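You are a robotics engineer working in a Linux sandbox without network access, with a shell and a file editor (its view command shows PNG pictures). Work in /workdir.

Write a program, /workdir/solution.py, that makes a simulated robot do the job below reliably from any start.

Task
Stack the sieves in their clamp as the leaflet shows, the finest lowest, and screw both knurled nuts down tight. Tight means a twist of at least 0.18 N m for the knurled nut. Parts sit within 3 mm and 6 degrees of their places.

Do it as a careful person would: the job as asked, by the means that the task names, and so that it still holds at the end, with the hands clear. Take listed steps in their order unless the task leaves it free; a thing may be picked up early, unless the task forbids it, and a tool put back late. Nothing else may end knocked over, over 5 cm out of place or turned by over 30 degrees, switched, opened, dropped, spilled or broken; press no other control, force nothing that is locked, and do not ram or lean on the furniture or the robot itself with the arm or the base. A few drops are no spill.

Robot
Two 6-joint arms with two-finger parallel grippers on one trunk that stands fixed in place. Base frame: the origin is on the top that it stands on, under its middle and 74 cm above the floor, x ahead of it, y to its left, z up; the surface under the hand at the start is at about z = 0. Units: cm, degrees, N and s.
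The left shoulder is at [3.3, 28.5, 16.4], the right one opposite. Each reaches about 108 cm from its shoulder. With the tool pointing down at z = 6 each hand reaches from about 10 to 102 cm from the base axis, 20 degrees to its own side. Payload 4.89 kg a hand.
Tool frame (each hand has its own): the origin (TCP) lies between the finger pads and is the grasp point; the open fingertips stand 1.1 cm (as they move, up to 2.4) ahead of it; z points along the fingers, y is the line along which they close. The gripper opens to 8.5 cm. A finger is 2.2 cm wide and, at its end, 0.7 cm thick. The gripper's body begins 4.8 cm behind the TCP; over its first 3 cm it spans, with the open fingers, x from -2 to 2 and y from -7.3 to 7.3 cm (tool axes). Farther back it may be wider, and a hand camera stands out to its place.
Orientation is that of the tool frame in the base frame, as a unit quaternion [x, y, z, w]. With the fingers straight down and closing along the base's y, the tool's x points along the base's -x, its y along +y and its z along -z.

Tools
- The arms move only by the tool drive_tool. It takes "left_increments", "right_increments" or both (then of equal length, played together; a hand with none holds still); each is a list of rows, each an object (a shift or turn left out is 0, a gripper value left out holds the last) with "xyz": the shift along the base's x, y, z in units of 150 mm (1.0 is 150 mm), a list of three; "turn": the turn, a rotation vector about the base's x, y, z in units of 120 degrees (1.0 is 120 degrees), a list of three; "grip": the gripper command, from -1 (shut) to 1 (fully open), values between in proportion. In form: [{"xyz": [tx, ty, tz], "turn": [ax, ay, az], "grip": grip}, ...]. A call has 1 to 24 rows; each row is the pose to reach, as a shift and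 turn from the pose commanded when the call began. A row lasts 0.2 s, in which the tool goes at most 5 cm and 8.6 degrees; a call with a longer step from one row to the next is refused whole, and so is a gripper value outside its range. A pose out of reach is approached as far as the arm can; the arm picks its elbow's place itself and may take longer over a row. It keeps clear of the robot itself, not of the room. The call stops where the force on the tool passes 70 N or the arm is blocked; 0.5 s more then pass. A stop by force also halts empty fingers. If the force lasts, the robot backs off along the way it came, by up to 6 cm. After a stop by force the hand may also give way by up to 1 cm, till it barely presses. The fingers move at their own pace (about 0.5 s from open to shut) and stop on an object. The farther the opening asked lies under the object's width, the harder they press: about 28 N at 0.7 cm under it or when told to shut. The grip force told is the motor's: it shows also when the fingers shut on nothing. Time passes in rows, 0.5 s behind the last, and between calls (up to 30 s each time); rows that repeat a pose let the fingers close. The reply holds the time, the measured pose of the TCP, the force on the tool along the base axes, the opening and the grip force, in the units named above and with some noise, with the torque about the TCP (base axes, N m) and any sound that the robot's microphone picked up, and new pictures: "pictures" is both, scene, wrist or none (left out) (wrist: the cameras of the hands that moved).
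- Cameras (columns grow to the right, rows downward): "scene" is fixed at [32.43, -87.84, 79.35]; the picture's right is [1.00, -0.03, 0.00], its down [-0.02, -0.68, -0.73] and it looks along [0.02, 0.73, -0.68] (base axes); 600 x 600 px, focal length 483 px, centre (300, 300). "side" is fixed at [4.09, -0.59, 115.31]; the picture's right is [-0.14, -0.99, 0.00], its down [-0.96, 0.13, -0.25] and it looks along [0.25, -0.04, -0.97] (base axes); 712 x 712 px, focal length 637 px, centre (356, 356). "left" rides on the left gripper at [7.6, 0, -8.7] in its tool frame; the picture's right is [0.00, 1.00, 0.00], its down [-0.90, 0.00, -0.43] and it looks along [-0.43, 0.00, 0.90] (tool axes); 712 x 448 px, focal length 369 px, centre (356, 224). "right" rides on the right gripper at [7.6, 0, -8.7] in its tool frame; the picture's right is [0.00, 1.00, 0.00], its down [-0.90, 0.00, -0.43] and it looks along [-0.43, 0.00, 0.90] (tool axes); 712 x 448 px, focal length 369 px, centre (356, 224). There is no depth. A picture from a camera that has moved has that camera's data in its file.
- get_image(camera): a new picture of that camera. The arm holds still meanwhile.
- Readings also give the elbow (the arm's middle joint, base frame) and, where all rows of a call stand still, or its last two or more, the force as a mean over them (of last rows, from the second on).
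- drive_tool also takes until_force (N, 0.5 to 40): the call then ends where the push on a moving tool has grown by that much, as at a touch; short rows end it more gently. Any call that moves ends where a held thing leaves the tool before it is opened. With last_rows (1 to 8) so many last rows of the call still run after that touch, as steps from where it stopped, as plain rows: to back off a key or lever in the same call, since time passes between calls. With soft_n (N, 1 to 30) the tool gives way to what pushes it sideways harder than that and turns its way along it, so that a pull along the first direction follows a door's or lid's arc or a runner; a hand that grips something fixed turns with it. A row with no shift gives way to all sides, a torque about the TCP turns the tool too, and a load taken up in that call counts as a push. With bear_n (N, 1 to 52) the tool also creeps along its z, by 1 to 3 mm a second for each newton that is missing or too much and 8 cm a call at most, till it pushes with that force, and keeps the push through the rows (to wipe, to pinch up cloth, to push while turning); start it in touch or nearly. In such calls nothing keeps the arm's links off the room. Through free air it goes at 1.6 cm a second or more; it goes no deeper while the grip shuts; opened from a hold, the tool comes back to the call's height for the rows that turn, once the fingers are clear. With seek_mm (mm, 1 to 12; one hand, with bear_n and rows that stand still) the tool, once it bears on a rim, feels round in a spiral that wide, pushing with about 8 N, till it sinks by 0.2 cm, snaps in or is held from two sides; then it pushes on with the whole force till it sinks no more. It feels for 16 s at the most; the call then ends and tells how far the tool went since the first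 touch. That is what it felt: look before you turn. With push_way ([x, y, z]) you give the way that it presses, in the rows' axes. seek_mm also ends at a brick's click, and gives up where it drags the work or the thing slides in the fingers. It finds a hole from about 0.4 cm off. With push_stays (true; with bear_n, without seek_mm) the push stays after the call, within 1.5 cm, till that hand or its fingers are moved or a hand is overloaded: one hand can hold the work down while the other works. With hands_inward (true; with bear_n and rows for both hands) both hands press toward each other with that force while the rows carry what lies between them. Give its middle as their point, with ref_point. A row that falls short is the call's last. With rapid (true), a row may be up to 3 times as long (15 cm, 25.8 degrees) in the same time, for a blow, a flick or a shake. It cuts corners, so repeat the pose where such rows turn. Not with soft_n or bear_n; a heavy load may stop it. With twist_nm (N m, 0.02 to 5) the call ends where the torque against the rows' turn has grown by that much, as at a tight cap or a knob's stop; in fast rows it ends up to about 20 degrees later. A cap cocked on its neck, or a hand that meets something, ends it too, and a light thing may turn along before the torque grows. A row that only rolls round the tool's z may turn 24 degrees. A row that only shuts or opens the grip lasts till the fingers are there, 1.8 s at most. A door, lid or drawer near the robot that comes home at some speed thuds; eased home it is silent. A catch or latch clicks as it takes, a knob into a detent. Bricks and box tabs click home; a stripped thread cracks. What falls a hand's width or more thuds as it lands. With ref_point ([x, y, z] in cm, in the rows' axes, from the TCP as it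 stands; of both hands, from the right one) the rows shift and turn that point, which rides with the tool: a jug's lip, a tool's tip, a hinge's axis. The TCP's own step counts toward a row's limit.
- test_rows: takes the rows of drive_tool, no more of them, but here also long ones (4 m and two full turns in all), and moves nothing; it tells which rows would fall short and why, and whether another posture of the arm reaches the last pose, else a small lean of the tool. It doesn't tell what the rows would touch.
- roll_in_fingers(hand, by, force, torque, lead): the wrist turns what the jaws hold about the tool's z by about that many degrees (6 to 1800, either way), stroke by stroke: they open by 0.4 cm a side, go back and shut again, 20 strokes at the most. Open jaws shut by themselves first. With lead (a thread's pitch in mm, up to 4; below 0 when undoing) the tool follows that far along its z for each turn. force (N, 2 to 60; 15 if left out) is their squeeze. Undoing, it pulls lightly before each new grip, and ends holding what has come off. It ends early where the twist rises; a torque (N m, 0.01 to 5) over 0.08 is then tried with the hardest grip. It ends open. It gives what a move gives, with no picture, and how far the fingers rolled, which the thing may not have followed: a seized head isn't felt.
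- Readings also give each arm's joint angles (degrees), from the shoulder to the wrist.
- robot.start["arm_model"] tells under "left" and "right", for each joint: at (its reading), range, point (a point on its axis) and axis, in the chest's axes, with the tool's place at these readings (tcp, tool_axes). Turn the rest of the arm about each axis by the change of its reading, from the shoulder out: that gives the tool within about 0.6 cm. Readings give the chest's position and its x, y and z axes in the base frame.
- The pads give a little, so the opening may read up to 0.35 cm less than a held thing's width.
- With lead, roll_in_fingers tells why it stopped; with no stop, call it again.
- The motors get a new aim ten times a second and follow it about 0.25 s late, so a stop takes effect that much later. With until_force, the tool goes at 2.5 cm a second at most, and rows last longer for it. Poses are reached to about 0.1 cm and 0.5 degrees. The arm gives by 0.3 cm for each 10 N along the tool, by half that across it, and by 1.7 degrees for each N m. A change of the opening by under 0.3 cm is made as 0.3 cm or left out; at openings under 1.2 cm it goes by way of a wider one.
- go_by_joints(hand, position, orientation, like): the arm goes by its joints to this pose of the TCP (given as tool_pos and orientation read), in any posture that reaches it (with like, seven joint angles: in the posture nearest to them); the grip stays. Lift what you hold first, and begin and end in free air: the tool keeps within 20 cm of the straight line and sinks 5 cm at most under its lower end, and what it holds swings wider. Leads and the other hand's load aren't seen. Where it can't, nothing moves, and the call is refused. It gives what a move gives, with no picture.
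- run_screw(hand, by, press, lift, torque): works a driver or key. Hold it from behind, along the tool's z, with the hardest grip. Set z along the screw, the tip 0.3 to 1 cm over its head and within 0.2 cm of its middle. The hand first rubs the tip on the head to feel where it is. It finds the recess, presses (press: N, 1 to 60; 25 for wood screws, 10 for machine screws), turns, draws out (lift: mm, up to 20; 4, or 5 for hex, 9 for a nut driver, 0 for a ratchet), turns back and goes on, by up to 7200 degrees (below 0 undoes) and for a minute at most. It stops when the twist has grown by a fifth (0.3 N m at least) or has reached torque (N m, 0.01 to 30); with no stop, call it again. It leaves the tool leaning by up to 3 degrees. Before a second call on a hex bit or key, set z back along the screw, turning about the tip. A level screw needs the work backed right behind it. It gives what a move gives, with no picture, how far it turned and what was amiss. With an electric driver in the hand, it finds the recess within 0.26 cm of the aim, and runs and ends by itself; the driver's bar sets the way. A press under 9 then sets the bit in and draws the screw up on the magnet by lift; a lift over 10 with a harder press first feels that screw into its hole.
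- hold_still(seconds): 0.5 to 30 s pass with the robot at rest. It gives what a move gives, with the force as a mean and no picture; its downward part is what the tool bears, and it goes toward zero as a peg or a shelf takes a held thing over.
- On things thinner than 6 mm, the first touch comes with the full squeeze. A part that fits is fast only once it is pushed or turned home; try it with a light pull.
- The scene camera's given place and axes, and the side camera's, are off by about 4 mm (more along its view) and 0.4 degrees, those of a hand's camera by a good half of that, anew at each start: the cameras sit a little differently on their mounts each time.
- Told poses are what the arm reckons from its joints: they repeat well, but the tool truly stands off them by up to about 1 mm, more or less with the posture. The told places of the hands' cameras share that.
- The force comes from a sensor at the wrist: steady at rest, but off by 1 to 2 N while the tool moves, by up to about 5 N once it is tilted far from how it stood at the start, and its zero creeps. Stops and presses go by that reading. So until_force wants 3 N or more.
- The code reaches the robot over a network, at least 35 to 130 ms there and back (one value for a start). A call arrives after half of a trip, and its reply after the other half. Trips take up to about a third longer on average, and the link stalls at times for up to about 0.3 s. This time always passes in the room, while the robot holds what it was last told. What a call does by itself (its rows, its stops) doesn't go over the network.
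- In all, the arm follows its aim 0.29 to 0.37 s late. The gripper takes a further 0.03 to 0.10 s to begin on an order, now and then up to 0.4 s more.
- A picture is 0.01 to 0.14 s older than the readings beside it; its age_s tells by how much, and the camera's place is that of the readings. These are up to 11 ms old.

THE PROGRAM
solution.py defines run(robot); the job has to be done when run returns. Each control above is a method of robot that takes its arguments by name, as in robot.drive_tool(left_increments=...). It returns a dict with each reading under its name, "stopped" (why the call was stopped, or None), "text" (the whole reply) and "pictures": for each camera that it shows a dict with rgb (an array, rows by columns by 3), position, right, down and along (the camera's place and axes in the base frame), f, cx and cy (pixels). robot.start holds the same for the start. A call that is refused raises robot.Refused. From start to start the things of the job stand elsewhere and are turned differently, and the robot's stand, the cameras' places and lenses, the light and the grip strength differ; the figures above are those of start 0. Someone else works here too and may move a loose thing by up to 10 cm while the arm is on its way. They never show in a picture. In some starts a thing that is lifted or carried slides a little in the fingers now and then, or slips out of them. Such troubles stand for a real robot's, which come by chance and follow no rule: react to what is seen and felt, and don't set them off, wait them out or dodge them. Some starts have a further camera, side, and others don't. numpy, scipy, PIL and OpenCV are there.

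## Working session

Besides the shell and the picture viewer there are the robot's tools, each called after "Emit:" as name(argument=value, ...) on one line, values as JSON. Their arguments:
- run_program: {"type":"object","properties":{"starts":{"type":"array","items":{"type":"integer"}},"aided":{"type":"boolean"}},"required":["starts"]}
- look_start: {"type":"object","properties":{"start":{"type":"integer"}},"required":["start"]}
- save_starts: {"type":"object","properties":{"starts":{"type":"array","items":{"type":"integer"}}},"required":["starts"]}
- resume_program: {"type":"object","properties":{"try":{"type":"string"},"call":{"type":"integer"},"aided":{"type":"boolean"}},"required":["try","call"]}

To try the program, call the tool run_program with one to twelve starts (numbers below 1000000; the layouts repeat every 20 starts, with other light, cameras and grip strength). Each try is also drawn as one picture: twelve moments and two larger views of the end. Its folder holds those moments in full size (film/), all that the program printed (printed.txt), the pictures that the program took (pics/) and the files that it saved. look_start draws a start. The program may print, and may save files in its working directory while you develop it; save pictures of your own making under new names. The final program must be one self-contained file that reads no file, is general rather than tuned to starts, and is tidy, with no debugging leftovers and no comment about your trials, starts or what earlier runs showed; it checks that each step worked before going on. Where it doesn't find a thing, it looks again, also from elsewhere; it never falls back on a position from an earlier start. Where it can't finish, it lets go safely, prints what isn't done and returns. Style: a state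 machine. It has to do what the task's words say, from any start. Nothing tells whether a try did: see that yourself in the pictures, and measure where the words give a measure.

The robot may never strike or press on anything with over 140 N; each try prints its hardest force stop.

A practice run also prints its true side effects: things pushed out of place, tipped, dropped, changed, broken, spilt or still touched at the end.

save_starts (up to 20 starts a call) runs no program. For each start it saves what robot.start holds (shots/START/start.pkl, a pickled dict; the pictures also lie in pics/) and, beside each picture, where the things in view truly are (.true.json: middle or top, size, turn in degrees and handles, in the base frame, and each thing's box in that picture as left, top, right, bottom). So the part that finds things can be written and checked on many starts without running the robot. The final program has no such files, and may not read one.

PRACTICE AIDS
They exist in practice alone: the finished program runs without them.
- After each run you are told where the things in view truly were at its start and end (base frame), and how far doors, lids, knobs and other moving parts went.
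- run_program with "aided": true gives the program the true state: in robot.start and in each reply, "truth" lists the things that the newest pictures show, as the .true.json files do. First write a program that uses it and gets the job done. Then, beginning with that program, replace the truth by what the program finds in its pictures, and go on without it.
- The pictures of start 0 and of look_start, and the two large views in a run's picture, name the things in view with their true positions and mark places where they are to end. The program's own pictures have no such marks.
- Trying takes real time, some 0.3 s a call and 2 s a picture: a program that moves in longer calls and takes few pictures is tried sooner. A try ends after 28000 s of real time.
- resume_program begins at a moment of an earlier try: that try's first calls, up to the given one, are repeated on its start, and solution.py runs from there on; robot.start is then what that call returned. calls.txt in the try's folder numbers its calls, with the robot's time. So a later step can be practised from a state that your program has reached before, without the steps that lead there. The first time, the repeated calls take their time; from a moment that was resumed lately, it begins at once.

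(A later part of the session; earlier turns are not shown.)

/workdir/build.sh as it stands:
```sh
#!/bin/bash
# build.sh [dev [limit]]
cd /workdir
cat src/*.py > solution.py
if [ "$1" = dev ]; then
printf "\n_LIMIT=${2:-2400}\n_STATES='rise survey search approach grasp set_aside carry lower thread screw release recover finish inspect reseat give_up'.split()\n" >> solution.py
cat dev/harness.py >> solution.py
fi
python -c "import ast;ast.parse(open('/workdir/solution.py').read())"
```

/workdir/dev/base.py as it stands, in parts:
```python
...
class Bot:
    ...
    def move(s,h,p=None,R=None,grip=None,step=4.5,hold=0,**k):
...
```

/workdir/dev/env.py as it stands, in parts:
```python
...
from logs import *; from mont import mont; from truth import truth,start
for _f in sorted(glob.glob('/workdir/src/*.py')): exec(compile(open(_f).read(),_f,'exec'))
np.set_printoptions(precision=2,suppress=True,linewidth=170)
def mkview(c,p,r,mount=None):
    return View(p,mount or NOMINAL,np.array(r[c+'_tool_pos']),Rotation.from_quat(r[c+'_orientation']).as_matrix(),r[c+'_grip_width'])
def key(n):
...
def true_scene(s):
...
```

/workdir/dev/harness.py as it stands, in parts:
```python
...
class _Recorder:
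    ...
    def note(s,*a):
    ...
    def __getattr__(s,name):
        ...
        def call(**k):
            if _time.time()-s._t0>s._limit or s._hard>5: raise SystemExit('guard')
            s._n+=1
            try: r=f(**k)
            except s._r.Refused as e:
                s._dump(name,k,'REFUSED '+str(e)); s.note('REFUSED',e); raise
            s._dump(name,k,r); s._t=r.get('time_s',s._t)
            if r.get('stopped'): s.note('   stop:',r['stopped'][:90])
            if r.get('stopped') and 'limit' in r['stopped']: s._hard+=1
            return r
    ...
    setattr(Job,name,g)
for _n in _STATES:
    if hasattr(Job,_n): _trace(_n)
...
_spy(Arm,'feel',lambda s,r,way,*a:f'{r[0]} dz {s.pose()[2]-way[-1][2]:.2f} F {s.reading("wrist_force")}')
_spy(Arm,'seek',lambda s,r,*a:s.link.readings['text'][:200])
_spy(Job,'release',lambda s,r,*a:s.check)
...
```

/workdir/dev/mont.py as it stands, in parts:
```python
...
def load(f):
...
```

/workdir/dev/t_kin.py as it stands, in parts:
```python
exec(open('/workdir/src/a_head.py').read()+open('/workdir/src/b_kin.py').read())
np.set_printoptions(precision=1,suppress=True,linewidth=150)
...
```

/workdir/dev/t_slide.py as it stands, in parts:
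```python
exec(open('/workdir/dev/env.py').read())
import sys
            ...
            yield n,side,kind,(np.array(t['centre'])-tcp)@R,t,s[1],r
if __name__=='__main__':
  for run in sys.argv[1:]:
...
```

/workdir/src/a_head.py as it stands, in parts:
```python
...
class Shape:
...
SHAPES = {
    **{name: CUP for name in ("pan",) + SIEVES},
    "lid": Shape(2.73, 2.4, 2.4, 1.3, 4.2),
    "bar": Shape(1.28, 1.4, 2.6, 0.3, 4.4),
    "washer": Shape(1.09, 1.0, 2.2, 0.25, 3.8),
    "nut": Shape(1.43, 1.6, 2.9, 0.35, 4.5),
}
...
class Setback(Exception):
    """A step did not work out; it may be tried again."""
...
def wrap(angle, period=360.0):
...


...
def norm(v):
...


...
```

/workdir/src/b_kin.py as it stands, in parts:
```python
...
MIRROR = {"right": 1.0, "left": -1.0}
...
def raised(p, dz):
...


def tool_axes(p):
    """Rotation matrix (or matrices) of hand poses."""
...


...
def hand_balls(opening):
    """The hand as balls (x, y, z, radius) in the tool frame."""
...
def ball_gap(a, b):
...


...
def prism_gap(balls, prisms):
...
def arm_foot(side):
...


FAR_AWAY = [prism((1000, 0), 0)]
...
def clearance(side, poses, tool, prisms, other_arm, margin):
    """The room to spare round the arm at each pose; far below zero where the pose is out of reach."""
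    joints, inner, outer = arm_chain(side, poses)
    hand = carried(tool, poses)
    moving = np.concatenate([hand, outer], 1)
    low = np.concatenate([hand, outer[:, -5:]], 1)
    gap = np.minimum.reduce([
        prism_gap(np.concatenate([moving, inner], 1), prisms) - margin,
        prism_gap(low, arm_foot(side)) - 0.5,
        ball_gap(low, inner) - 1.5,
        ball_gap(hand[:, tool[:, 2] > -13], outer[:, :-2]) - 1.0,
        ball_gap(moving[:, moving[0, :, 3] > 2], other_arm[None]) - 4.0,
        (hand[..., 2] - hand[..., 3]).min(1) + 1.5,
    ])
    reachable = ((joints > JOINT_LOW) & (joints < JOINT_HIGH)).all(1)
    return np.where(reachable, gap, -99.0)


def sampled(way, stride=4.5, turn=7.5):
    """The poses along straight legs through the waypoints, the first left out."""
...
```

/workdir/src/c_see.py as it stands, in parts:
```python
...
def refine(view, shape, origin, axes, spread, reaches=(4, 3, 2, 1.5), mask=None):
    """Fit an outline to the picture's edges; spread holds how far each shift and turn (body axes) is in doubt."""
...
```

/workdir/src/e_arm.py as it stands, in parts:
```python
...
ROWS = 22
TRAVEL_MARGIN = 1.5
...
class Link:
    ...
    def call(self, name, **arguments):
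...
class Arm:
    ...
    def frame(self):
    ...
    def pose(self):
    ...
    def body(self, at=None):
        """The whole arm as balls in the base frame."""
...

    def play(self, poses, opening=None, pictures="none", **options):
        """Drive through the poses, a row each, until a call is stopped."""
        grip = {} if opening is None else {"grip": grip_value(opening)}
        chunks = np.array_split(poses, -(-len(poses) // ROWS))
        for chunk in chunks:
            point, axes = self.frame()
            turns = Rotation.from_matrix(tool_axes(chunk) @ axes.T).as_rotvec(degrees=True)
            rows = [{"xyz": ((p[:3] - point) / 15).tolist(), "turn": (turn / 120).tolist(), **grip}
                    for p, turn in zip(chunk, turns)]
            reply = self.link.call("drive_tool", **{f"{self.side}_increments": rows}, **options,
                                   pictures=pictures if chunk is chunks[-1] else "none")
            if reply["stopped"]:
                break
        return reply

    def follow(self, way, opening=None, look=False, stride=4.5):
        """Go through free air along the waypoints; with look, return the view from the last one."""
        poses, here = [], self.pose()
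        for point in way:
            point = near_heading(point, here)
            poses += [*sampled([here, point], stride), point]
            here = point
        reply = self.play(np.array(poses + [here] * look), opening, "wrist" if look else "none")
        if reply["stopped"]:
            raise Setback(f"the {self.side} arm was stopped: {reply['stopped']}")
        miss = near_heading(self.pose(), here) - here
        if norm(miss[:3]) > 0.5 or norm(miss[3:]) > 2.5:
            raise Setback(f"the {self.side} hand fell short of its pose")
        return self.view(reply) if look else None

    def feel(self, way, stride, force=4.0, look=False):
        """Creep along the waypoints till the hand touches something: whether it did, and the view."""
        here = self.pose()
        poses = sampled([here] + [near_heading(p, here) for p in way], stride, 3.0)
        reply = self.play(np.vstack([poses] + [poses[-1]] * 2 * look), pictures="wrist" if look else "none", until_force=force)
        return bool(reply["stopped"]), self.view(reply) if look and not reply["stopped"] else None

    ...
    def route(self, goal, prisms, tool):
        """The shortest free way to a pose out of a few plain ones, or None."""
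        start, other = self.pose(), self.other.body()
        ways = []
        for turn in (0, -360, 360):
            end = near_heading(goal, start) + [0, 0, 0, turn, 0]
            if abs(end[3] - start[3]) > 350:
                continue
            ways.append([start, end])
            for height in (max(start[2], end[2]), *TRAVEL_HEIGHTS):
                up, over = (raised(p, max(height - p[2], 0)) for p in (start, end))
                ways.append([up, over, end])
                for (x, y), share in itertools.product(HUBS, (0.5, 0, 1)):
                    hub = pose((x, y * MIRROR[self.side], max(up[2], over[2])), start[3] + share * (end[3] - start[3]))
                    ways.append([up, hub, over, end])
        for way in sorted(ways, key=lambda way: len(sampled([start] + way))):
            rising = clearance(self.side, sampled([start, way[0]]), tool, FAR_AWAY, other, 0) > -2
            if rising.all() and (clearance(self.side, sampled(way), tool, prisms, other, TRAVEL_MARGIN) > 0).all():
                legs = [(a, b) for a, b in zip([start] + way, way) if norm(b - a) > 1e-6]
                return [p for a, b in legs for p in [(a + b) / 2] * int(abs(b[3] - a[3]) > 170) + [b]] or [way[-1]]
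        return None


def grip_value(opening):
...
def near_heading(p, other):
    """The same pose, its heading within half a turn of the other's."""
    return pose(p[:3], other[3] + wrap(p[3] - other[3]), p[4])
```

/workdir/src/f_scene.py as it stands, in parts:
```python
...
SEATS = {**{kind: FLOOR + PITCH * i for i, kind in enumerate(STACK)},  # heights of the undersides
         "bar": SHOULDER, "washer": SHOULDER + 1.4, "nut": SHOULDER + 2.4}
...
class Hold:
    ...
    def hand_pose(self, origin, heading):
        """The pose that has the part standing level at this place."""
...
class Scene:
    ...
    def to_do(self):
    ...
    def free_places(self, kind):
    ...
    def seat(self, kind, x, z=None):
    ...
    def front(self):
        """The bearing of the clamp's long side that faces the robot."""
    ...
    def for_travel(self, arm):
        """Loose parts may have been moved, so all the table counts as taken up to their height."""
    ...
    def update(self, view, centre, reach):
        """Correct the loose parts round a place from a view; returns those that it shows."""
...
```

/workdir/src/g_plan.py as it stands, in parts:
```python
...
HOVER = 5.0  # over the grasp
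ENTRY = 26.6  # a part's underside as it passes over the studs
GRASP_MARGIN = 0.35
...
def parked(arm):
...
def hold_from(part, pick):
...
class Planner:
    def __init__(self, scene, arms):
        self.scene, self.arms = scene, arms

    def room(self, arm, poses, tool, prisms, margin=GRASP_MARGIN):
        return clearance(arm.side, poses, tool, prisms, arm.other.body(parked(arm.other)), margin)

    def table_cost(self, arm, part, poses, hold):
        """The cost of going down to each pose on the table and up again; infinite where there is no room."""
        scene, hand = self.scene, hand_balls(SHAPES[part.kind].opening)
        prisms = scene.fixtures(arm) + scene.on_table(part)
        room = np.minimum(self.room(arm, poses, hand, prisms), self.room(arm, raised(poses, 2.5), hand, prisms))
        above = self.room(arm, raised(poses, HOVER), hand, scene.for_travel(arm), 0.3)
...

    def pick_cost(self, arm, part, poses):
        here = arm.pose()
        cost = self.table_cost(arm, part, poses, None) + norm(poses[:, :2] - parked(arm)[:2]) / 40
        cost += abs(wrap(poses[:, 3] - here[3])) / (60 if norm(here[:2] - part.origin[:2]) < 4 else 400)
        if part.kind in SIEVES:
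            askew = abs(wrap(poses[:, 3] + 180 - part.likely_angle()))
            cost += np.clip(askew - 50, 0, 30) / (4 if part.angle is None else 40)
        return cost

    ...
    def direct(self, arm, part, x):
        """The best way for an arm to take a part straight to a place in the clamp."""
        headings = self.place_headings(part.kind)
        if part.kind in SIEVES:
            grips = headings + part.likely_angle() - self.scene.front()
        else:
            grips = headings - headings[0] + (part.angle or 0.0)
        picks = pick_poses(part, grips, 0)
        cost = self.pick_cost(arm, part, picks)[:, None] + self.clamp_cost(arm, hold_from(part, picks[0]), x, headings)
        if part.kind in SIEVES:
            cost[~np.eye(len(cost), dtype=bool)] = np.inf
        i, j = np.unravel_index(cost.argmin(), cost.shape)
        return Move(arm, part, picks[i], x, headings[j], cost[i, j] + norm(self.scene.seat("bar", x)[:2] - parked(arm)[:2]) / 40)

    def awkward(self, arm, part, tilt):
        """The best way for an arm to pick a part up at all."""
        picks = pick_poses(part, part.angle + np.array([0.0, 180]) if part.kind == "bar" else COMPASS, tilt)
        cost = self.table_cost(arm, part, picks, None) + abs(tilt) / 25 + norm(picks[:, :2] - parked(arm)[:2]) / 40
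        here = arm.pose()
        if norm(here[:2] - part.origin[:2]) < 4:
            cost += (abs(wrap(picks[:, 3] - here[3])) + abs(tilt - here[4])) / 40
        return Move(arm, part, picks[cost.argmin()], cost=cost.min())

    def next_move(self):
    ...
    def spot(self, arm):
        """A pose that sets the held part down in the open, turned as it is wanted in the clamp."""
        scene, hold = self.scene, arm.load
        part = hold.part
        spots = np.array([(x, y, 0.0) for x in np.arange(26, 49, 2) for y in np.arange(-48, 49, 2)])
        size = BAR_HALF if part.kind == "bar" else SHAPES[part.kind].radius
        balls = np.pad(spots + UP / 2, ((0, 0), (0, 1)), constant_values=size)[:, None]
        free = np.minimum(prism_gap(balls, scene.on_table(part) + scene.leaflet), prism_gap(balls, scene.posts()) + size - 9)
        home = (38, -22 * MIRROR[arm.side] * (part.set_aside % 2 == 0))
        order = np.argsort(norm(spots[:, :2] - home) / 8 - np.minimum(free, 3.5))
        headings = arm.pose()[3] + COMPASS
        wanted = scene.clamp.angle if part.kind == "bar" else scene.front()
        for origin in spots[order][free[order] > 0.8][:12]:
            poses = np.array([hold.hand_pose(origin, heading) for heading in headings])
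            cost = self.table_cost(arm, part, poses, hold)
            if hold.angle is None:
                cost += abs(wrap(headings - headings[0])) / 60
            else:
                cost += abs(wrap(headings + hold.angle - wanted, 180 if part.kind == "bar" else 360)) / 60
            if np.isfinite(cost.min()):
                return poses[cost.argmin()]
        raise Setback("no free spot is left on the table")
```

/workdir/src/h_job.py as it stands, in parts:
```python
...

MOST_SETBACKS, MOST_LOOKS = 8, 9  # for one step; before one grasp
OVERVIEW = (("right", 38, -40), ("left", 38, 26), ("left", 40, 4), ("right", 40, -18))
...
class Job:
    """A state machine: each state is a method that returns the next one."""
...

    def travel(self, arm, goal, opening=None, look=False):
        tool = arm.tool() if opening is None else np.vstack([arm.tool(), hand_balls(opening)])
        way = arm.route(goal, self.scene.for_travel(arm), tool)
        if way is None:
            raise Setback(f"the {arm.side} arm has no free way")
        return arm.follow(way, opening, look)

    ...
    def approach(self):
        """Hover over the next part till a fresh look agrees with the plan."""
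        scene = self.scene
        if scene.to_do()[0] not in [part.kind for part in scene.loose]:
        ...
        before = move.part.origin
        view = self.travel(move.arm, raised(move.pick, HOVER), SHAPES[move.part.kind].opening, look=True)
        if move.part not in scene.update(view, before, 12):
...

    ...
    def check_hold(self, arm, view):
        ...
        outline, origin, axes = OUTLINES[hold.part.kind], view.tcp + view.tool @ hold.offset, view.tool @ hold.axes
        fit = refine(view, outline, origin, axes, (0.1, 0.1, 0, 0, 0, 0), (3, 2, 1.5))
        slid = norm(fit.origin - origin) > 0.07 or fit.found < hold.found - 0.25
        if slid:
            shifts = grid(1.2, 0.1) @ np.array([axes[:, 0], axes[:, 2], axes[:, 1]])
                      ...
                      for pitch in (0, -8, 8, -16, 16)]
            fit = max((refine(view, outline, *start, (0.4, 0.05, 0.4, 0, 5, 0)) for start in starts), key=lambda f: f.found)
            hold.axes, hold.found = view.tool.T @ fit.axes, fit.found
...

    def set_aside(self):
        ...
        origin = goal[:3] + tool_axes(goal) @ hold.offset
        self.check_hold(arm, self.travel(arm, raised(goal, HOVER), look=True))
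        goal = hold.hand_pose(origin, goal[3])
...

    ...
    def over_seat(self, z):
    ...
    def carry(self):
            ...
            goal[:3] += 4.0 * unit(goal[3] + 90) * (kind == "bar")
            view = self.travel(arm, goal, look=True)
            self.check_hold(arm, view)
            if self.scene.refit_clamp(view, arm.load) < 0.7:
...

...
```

```bash
cd /workdir; python - <<'E'
def sub(p,a,b):
    p='/workdir/src/'+p; s=open(p).read(); assert s.count(a)==1,(p,a,s.count(a)); open(p,'w').write(s.replace(a,b))
sub('a_head.py','"nut": Shape(1.43,','"nut": Shape(1.45,')
sub('b_kin.py','''        prism_gap(low, arm_foot(side)) - 0.5,
        ball_gap(low, inner) - 1.5,
''','''        prism_gap(hand, arm_foot(side)) - 2.9,
        prism_gap(outer, arm_foot(side)) - 1.6,
        ball_gap(low, inner) - 2.0,
''')
sub('e_arm.py','''            rising = clearance(self.side, sampled([start, way[0]]), tool, FAR_AWAY, other, 0) > -2
            if rising.all() and (clearance(self.side, sampled(way), tool, prisms, other, TRAVEL_MARGIN) > 0).all():
''','''            poses = sampled(way)
            near_end = np.minimum(*(norm(poses[:, :2] - p[:2]) for p in (start, goal))) < 3
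            rising = clearance(self.side, sampled([start, way[0]]), tool, FAR_AWAY, other, 0) > -2
            if rising.all() and (clearance(self.side, poses, tool, prisms, other, np.where(near_end, 0.1, TRAVEL_MARGIN)) > -0.1).all():
''')
sub('e_arm.py','''    def play(self, poses, opening=None, pictures="none", **options):
        """Drive through the poses, a row each, until a call is stopped."""
        grip = {} if opening is None else {"grip": grip_value(opening)}
        chunks = np.array_split(poses, -(-len(poses) // ROWS))
        for chunk in chunks:
            point, axes = self.frame()
            turns = Rotation.from_matrix(tool_axes(chunk) @ axes.T).as_rotvec(degrees=True)
            rows = [{"xyz": ((p[:3] - point) / 15).tolist(), "turn": (turn / 120).tolist(), **grip}
                    for p, turn in zip(chunk, turns)]
            reply = self.link.call("drive_tool", **{f"{self.side}_increments": rows}, **options,
                                   pictures=pictures if chunk is chunks[-1] else "none")
''','''    def rows(self, poses, opening=None):
        point, axes = self.frame()
        grip = {} if opening is None else {"grip": grip_value(opening)}
        turns = Rotation.from_matrix(tool_axes(poses) @ axes.T).as_rotvec(degrees=True)
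        return {f"{self.side}_increments": [{"xyz": ((p[:3] - point) / 15).tolist(), "turn": (turn / 120).tolist(), **grip}
                                            for p, turn in zip(poses, turns)]}

    def reaches(self, way, opening=None):
        """Whether the robot itself expects to get through these waypoints."""
        poses = sampled(unwound([self.pose(), *way]), 30, 60)
        return "fall short" not in self.link.call("test_rows", **self.rows(poses, opening))["text"]

    def play(self, poses, opening=None, pictures="none", **options):
        """Drive through the poses, a row each, until a call is stopped."""
        chunks = np.array_split(poses, -(-len(poses) // ROWS))
        for chunk in chunks:
            reply = self.link.call("drive_tool", **self.rows(chunk, opening), **options,
                                   pictures=pictures if chunk is chunks[-1] else "none")
''')
sub('e_arm.py','''        poses, here = [], self.pose()
        for point in way:
            point = near_heading(point, here)
            poses += [*sampled([here, point], stride), point]
            here = point
        reply = self.play(np.array(poses + [here] * look), opening, "wrist" if look else "none")
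''','''        way = unwound([self.pose(), *way])
        poses = [p for a, b in zip(way, way[1:]) for p in (*sampled([a, b], stride), b)]
        reply = self.play(np.array(poses + poses[-1:] * look), opening, "wrist" if look else "none")
''')
sub('e_arm.py','''        miss = near_heading(self.pose(), here) - here
''','''        miss = near_heading(self.pose(), way[-1]) - way[-1]
''')
sub('e_arm.py','''        here = self.pose()
        poses = sampled([here] + [near_heading(p, here) for p in way], stride, 3.0)
''','''        poses = sampled(unwound([self.pose(), *way]), stride, 3.0)
''')
open('/workdir/src/e_arm.py','a').write('')
sub('e_arm.py','''    return pose(p[:3], other[3] + wrap(p[3] - other[3]), p[4])
''','''    return pose(p[:3], other[3] + wrap(p[3] - other[3]), p[4])


def unwound(way):
    """The waypoints, each reached from the one before by the shorter turn."""
    return list(itertools.accumulate(way, lambda before, p: near_heading(p, before)))
''')
sub('g_plan.py','''        self.scene, self.arms = scene, arms

    def room(self, arm, poses, tool, prisms, margin=GRASP_MARGIN):
        return clearance(arm.side, poses, tool, prisms, arm.other.body(parked(arm.other)), margin)

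    def table_cost(self, arm, part, poses, hold):''','''        self.scene, self.arms = scene, arms
        self.ruled_out = []  # pairs of arm and pose that proved out of its reach

    def room(self, arm, poses, tool, prisms, margin=GRASP_MARGIN):
        room = clearance(arm.side, poses, tool, prisms, arm.other.body(parked(arm.other)), margin)
        for p in (p for who, p in self.ruled_out if who is arm):
            room[(norm(poses[:, :3] - p[:3]) < 1.5) & (abs(wrap(poses[:, 3] - p[3])) < 18) & (abs(poses[:, 4] - p[4]) < 5)] = -1
        return room

    def table_cost(self, arm, part, poses):''')
s=open('/workdir/src/g_plan.py').read().replace('part, poses, None)','part, poses)').replace('part, picks, None)','part, picks)').replace('self.table_cost(arm, part, poses, hold)','self.table_cost(arm, part, poses)'); open('/workdir/src/g_plan.py','w').write(s)
sub('h_job.py','''    def travel(self, arm, goal, opening=None, look=False):
        tool = arm.tool() if opening is None else np.vstack([arm.tool(), hand_balls(opening)])
        way = arm.route(goal, self.scene.for_travel(arm), tool)
        if way is None:
            raise Setback(f"the {arm.side} arm has no free way")
''','''    def travel(self, arm, goal, opening=None, look=False, onward=None):
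        """Go to a pose, provided that the hand can also go onward from it."""
        onward = goal if onward is None else onward
        way = arm.route(goal, self.scene.for_travel(arm), arm.tool() if opening is None else hand_balls(opening))
        if way is None or not arm.reaches([*way, onward], opening):
            self.planner.ruled_out.append((arm, onward))
            raise Setback(f"the {arm.side} arm has no free way")
''')
sub('h_job.py','SHAPES[move.part.kind].opening, look=True)','SHAPES[move.part.kind].opening, True, move.pick)')
sub('h_job.py','self.travel(arm, raised(goal, HOVER), look=True))','self.travel(arm, raised(goal, HOVER), look=True, onward=goal))')
sub('h_job.py','''            view = self.travel(arm, goal, look=True)
''','''            view = self.travel(arm, goal, look=True, onward=self.over_seat(SEATS[kind]))
''')
sub('h_job.py','''        fit = refine(view, outline, origin, axes, (0.1, 0.1, 0, 0, 0, 0), (3, 2, 1.5))
        slid = norm(fit.origin - origin) > 0.07 or fit.found < hold.found - 0.25
''','''        fit = refine(view, outline, origin, axes, (0.1, 0.1, 0, 0, 0, 0), (3, 2, 1.5))
        slid = norm(fit.origin - origin) > 0.08 or fit.found < hold.found - 0.3
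''')
sub('h_job.py','(0.4, 0.05, 0.4, 0, 5, 0)','(0.2, 0.05, 0.5, 0, 3, 0)')
sub('h_job.py','MOST_SETBACKS, MOST_LOOKS = 8, 9','MOST_SETBACKS, MOST_LOOKS = 12, 9')
E
cat > dev/t_plan.py <<'E'
exec(open('/workdir/dev/env.py').read())
def fake_arms():
    class L: readings={}
    arms={s:Arm(L,s) for s in MIRROR}; arms['left'].other=arms['right']; arms['right'].other=arms['left']
    def put(a,p,w=8.5):
        L.readings.update({a.side+'_tool_pos':p[:3],a.side+'_orientation':Rotation.from_matrix(tool_axes(p)).as_quat(),a.side+'_grip_width':w})
    for a in arms.values(): put(a,parked(a))
    return arms,put
def simulate(sc,label):
    arms,put=fake_arms(); pl=Planner(sc,list(arms.values())); out=[]; t0=time.time(); rows=0
    def go(a,goal,tool,w,what):
        nonlocal rows
        way=a.route(goal,sc.for_travel(a),tool)
        if way is None: out.append(f'NOWAY-{what}')
        else: rows+=len(sampled([a.pose()]+way))
        put(a,goal,w)
    while sc.to_do():
        k=sc.to_do()[0]; sh=SHAPES[k]
        try: m=pl.next_move()
        except Setback as e: out.append('**'+str(e)); sc.loose.remove([p for p in sc.loose if p.kind==k][0]); sc.placed.append((k,sc.free_places(k)[0])); continue
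        a=m.arm; go(a.other,parked(a.other),hand_balls(8.5),8.5,'park'); go(a,raised(m.pick,HOVER),hand_balls(sh.opening),sh.width,'pick')
        a.load=hold_from(m.part,m.pick); sc.loose.remove(m.part)
        if m.place is None:
            out.append(f"{k[:3]}:{a.side[0]}{wrap(m.pick[3]):.0f}/T{m.pick[4]:.0f}")
            try: g=pl.spot(a)
            except Setback as e: out.append('**'+str(e)); break
            go(a,raised(g,HOVER),a.tool(),sh.opening,'spot'); h=a.load; p=h.part; p.origin=g[:3]+tool_axes(g)@h.offset; p.angle=None if h.angle is None else h.angle+g[3]; p.set_aside+=1; sc.loose.append(p); a.load=None
            if p.set_aside>3: out.append('**LOOP'); break
        else:
            out.append(f"{k[:3]}:{a.side[0]}{wrap(m.pick[3]):.0f}>{wrap(m.heading-sc.front()-180):.0f}")
            g=a.load.hand_pose(sc.seat(k,m.place,ENTRY),m.heading); go(a,g,a.tool(),sh.opening,'clamp'); a.load=None; sc.placed.append((k,m.place))
    print(label,' '.join(out),rows,round(time.time()-t0,1),flush=True)
if __name__=='__main__':
    for s in (map(int,sys.argv[1:]) if sys.argv[1:] else [s for s in range(20) if s!=14]): simulate(true_scene(s),s)
E
python dev/t_plan.py
```

```text
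0 pan:l-40>-45 pur:r5>35 blu:l0/T-15 blu:l-40>-35 tea:r-20/T-45 tea:r-38>-35 gre:l-44>-35 yel:r30/T-15 yel:r48>50 ora:l-46>-35 red:r45/T-35 red:r25>30 lid:l-5>-50 bar:r64>90 was:r35>30 was:l-5>-45 nut:r0>30 nut:r25>45 505 7.3
1 pan:l0>-35 pur:r24>35 blu:l17>35 tea:r75/T-15 tea:r25>45 gre:l-5/T-15 gre:l16>35 yel:r45>35 ora:l-28>-35 red:r39>30 lid:l-55/T-25 lid:l-55>-30 bar:l-84>-90 was:r0>60 was:l0>-20 nut:r0>60 nut:r40>70 500 6.2
2 pan:r50>45 pur:r-5>45 blu:l-44>-35 tea:r37>35 gre:l-17>-35 yel:r30/T-25 yel:r11>35 ora:l-44>-35 red:r10/T-15 red:r-54>-30 lid:l-45/T-15 lid:l-45>-30 bar:r55>90 was:l-25>-25 was:r0/T-15 was:r0>60 nut:r30>60 nut:r35>70 498 7.2
3 pan:r15>45 pur:r29>35 blu:l-48>-35 tea:r-13>-35 gre:l-47>-35 yel:r25/T-15 yel:r2>40 ora:r33>35 red:r-35/T-15 red:r-64>-30 lid:l-30/T-15 lid:l-30>-25 bar:r84>90 was:r35>60 was:l-85>-15 nut:r0>60 nut:r25>70 470 6.1
4 pan:l-25>-45 pur:r13>35 blu:l15/T-15 blu:l29>35 tea:r-10>-35 gre:l-35/T-15 gre:l-52>-50 yel:r34>35 ora:l-10/T-15 ora:l-37>-35 red:r45/T-25 red:r34>40 lid:l-45/T-35 lid:l-45>-45 bar:l-83>-90 was:l-70>-35 was:r0>50 nut:r45>50 nut:r45>60 484 8.4
5 pan:l0>-45 pur:r36>35 blu:l12>35 tea:r25/T-15 tea:r31>35 gre:l5/T-15 gre:l-40>-35 yel:r49>35 ora:l-15>-35 red:r55/T-15 red:r48>50 lid:l-65/T-15 lid:l-65>-45 bar:l-90>-90 was:r0>40 was:l0>-35 nut:r0>40 nut:r35>55 495 7.1
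6 pan:r40>40 pur:r-5>45 blu:l-47>-35 tea:r-45/T-15 tea:r-47>-40 gre:l-44>-35 yel:r40/T-15 yel:r29>35 ora:r30>40 red:r85/T-25 red:r45>50 lid:l-30/T-15 lid:l-30>-50 bar:l-76>-90 was:r0>30 was:r50/T-15 was:r50>50 nut:r40>30 nut:r25>50 473 8.7
7 pan:r-45>35 pur:r10>40 blu:l-24>-35 tea:r-45/T-15 tea:r-29>-40 gre:l-47>-35 yel:r55/T-15 yel:r44>35 ora:l-26>-35 red:r-25/T-15 red:r-37>-45 lid:l-15/T-15 lid:l-15>-65 bar:l-110>-90 was:r0>15 was:l-20>-60 nut:r0>15 nut:r25>35 495 7.7
8 pan:r10>35 pur:r22>35 blu:r28>45 tea:r-60/T-25 tea:r-43>-35 gre:l-53>-35 yel:r60/T-45 yel:r66>50 ora:l-6>-45 red:r-10/T-45 red:r-72>30 lid:r15>25 bar:r83>90 was:l0>-45 was:r-5/T-35 was:l-35>-55 nut:r0>10 nut:r10>35 568 7.7
9 pan:r55>45 pur:r29>35 blu:l-45>-35 tea:r30>35 gre:r-1>35 yel:r40/T-15 yel:r30>45 ora:l-45>-35 red:r85/T-25 red:r33>50 lid:l-35/T-15 lid:l-35>-40 bar:l-96>-90 was:r0>45 was:r0/T-15 was:r0>55 nut:r25>45 nut:r30>55 465 7.7
10 pan:l-30>-45 pur:r-54>-35 blu:r27>35 tea:r-60/T-35 tea:r-42>-45 gre:l-41>-50 yel:r5/T-35 yel:r70>35 ora:r44>40 red:r-15/T-45 red:r-88>-35 lid:l0>-75 bar:r87>90 was:r30>-15 was:l-15>-75 nut:r0>-15 nut:r5>15 493 6.5
11 pan:l0>-35 pur:r0>40 blu:l19>35 tea:r80/T-25 tea:r30>45 gre:l-40/T-15 gre:l-53>-35 yel:r62>35 ora:l-21>-35 red:r0/T-15 red:r-50>-35 lid:l-75/T-25 lid:l-75>-30 bar:l-82>-90 was:r0>60 was:r45>70 nut:r50>60 nut:r40>70 488 7.7
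12 pan:l0>-45 pur:r-7>45 blu:l-28>-35 tea:r-20/T-15 tea:r-35>-35 gre:l-10/T-15 gre:l-35>-35 yel:r60>35 ora:l-47>-35 red:r10/T-15 red:r33>30 lid:l-40/T-35 lid:l-40>-50 bar:l-85>-90 was:r0>40 was:l-55>-40 nut:r0>40 nut:r40>50 504 7.8
13 pan:l-10>-45 pur:r2>40 blu:l5/T-15 blu:l30>35 tea:r-45/T-15 tea:r-49>-45 gre:l-37>-35 yel:r-35/T-15 yel:r-51>-50 ora:l-7>-35 red:l51>30 lid:l-35/T-15 lid:l-35>-55 bar:r93>90 was:r30>30 was:r25>50 nut:r30>30 nut:r25>50 477 8.0
15 pan:l0>-35 pur:r1>40 blu:l-10>45 tea:r-10/T-15 tea:r-63>-35 gre:l-45/T-15 gre:l-72>-45 yel:r32>35 ora:l-29>-35 red:r89>30 lid:l-25/T-15 lid:l-25>-25 bar:l-92/T-15 bar:l63>-90 was:r0>70 was:l0>-10 nut:r0>70 nut:r45>75 527 7.4
16 pan:r145>35 pur:r6>45 blu:l-32>-35 tea:r-45/T-15 tea:r-24>-40 gre:l-47>-35 yel:r-15/T-15 yel:r-22>-35 ora:l-12>-35 red:r85/T-25 red:r46>30 lid:l-40/T-15 lid:l-40>-70 bar:r76>90 was:r45>10 was:l0>-65 nut:r0>10 nut:r25>30 523 8.1
17 pan:l-25>-35 pur:r5>35 blu:r-42>-35 tea:r21>35 gre:l-40>-35 yel:r45>35 ora:l-34>-35 red:r47>30 lid:l-5/T-35 lid:l-5>-25 bar:l-90>-90 was:l-55>-15 was:r0>60 nut:r40>60 nut:r40>70 426 4.8
18 pan:r40>35 pur:r9>45 blu:l-42>-35 tea:r-20/T-15 tea:r-28>-35 gre:l-37>-35 yel:r50/T-25 yel:r55>50 ora:l-39>-35 red:r-5/T-15 red:r36>30 lid:l-30/T-15 lid:l-30>-60 bar:r80>90 was:l-90>-55 was:r15>20 nut:r25>20 nut:r25>35 506 7.9
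19 pan:l-5>-45 pur:r33>35 blu:l-51>-35 tea:r0/T-15 tea:r-14>-35 gre:l-30/T-15 gre:l-18>-35 yel:r42>35 ora:l0/T-15 ora:l-29>-50 red:r60/T-25 red:r47>30 lid:l-65/T-35 lid:l-65>-70 bar:l-75>-90 was:r0>20 was:l0>-65 nut:r0>20 nut:r40>40 515 8.9
```

```bash
cd /workdir; python - <<'E'
s=open('dev/harness.py').read()
s=s.replace("for _n in _STATES:","if _QUICK:\n    Job.screw=lambda self: self.release\nfor _n in _STATES:")
s=s.replace("lambda s,r,*a:s.link.readings['text'][:200]","lambda s,r,*a:[l for l in s.link.readings['text'].split(chr(10)) if 'went' in l]")
s=s.replace("if r.get('stopped'): s.note(","if r.get('stopped') and 'as much as was asked' not in r['stopped']: s.note(")
s=s.replace("            if r.get('stopped') and 'limit'","            if name=='test_rows' and 'short' in r['text']: s.note('   test:',r['text'][:150])\n            if r.get('stopped') and 'limit'")
open('dev/harness.py','w').write(s)
s=open('build.sh').read().replace('_LIMIT=${2:-2400}','_LIMIT=${2:-2400}\\n_QUICK=${3:-0}'); open('build.sh','w').write(s)
E
./build.sh dev 1800 1
```

```text
(no output)
```

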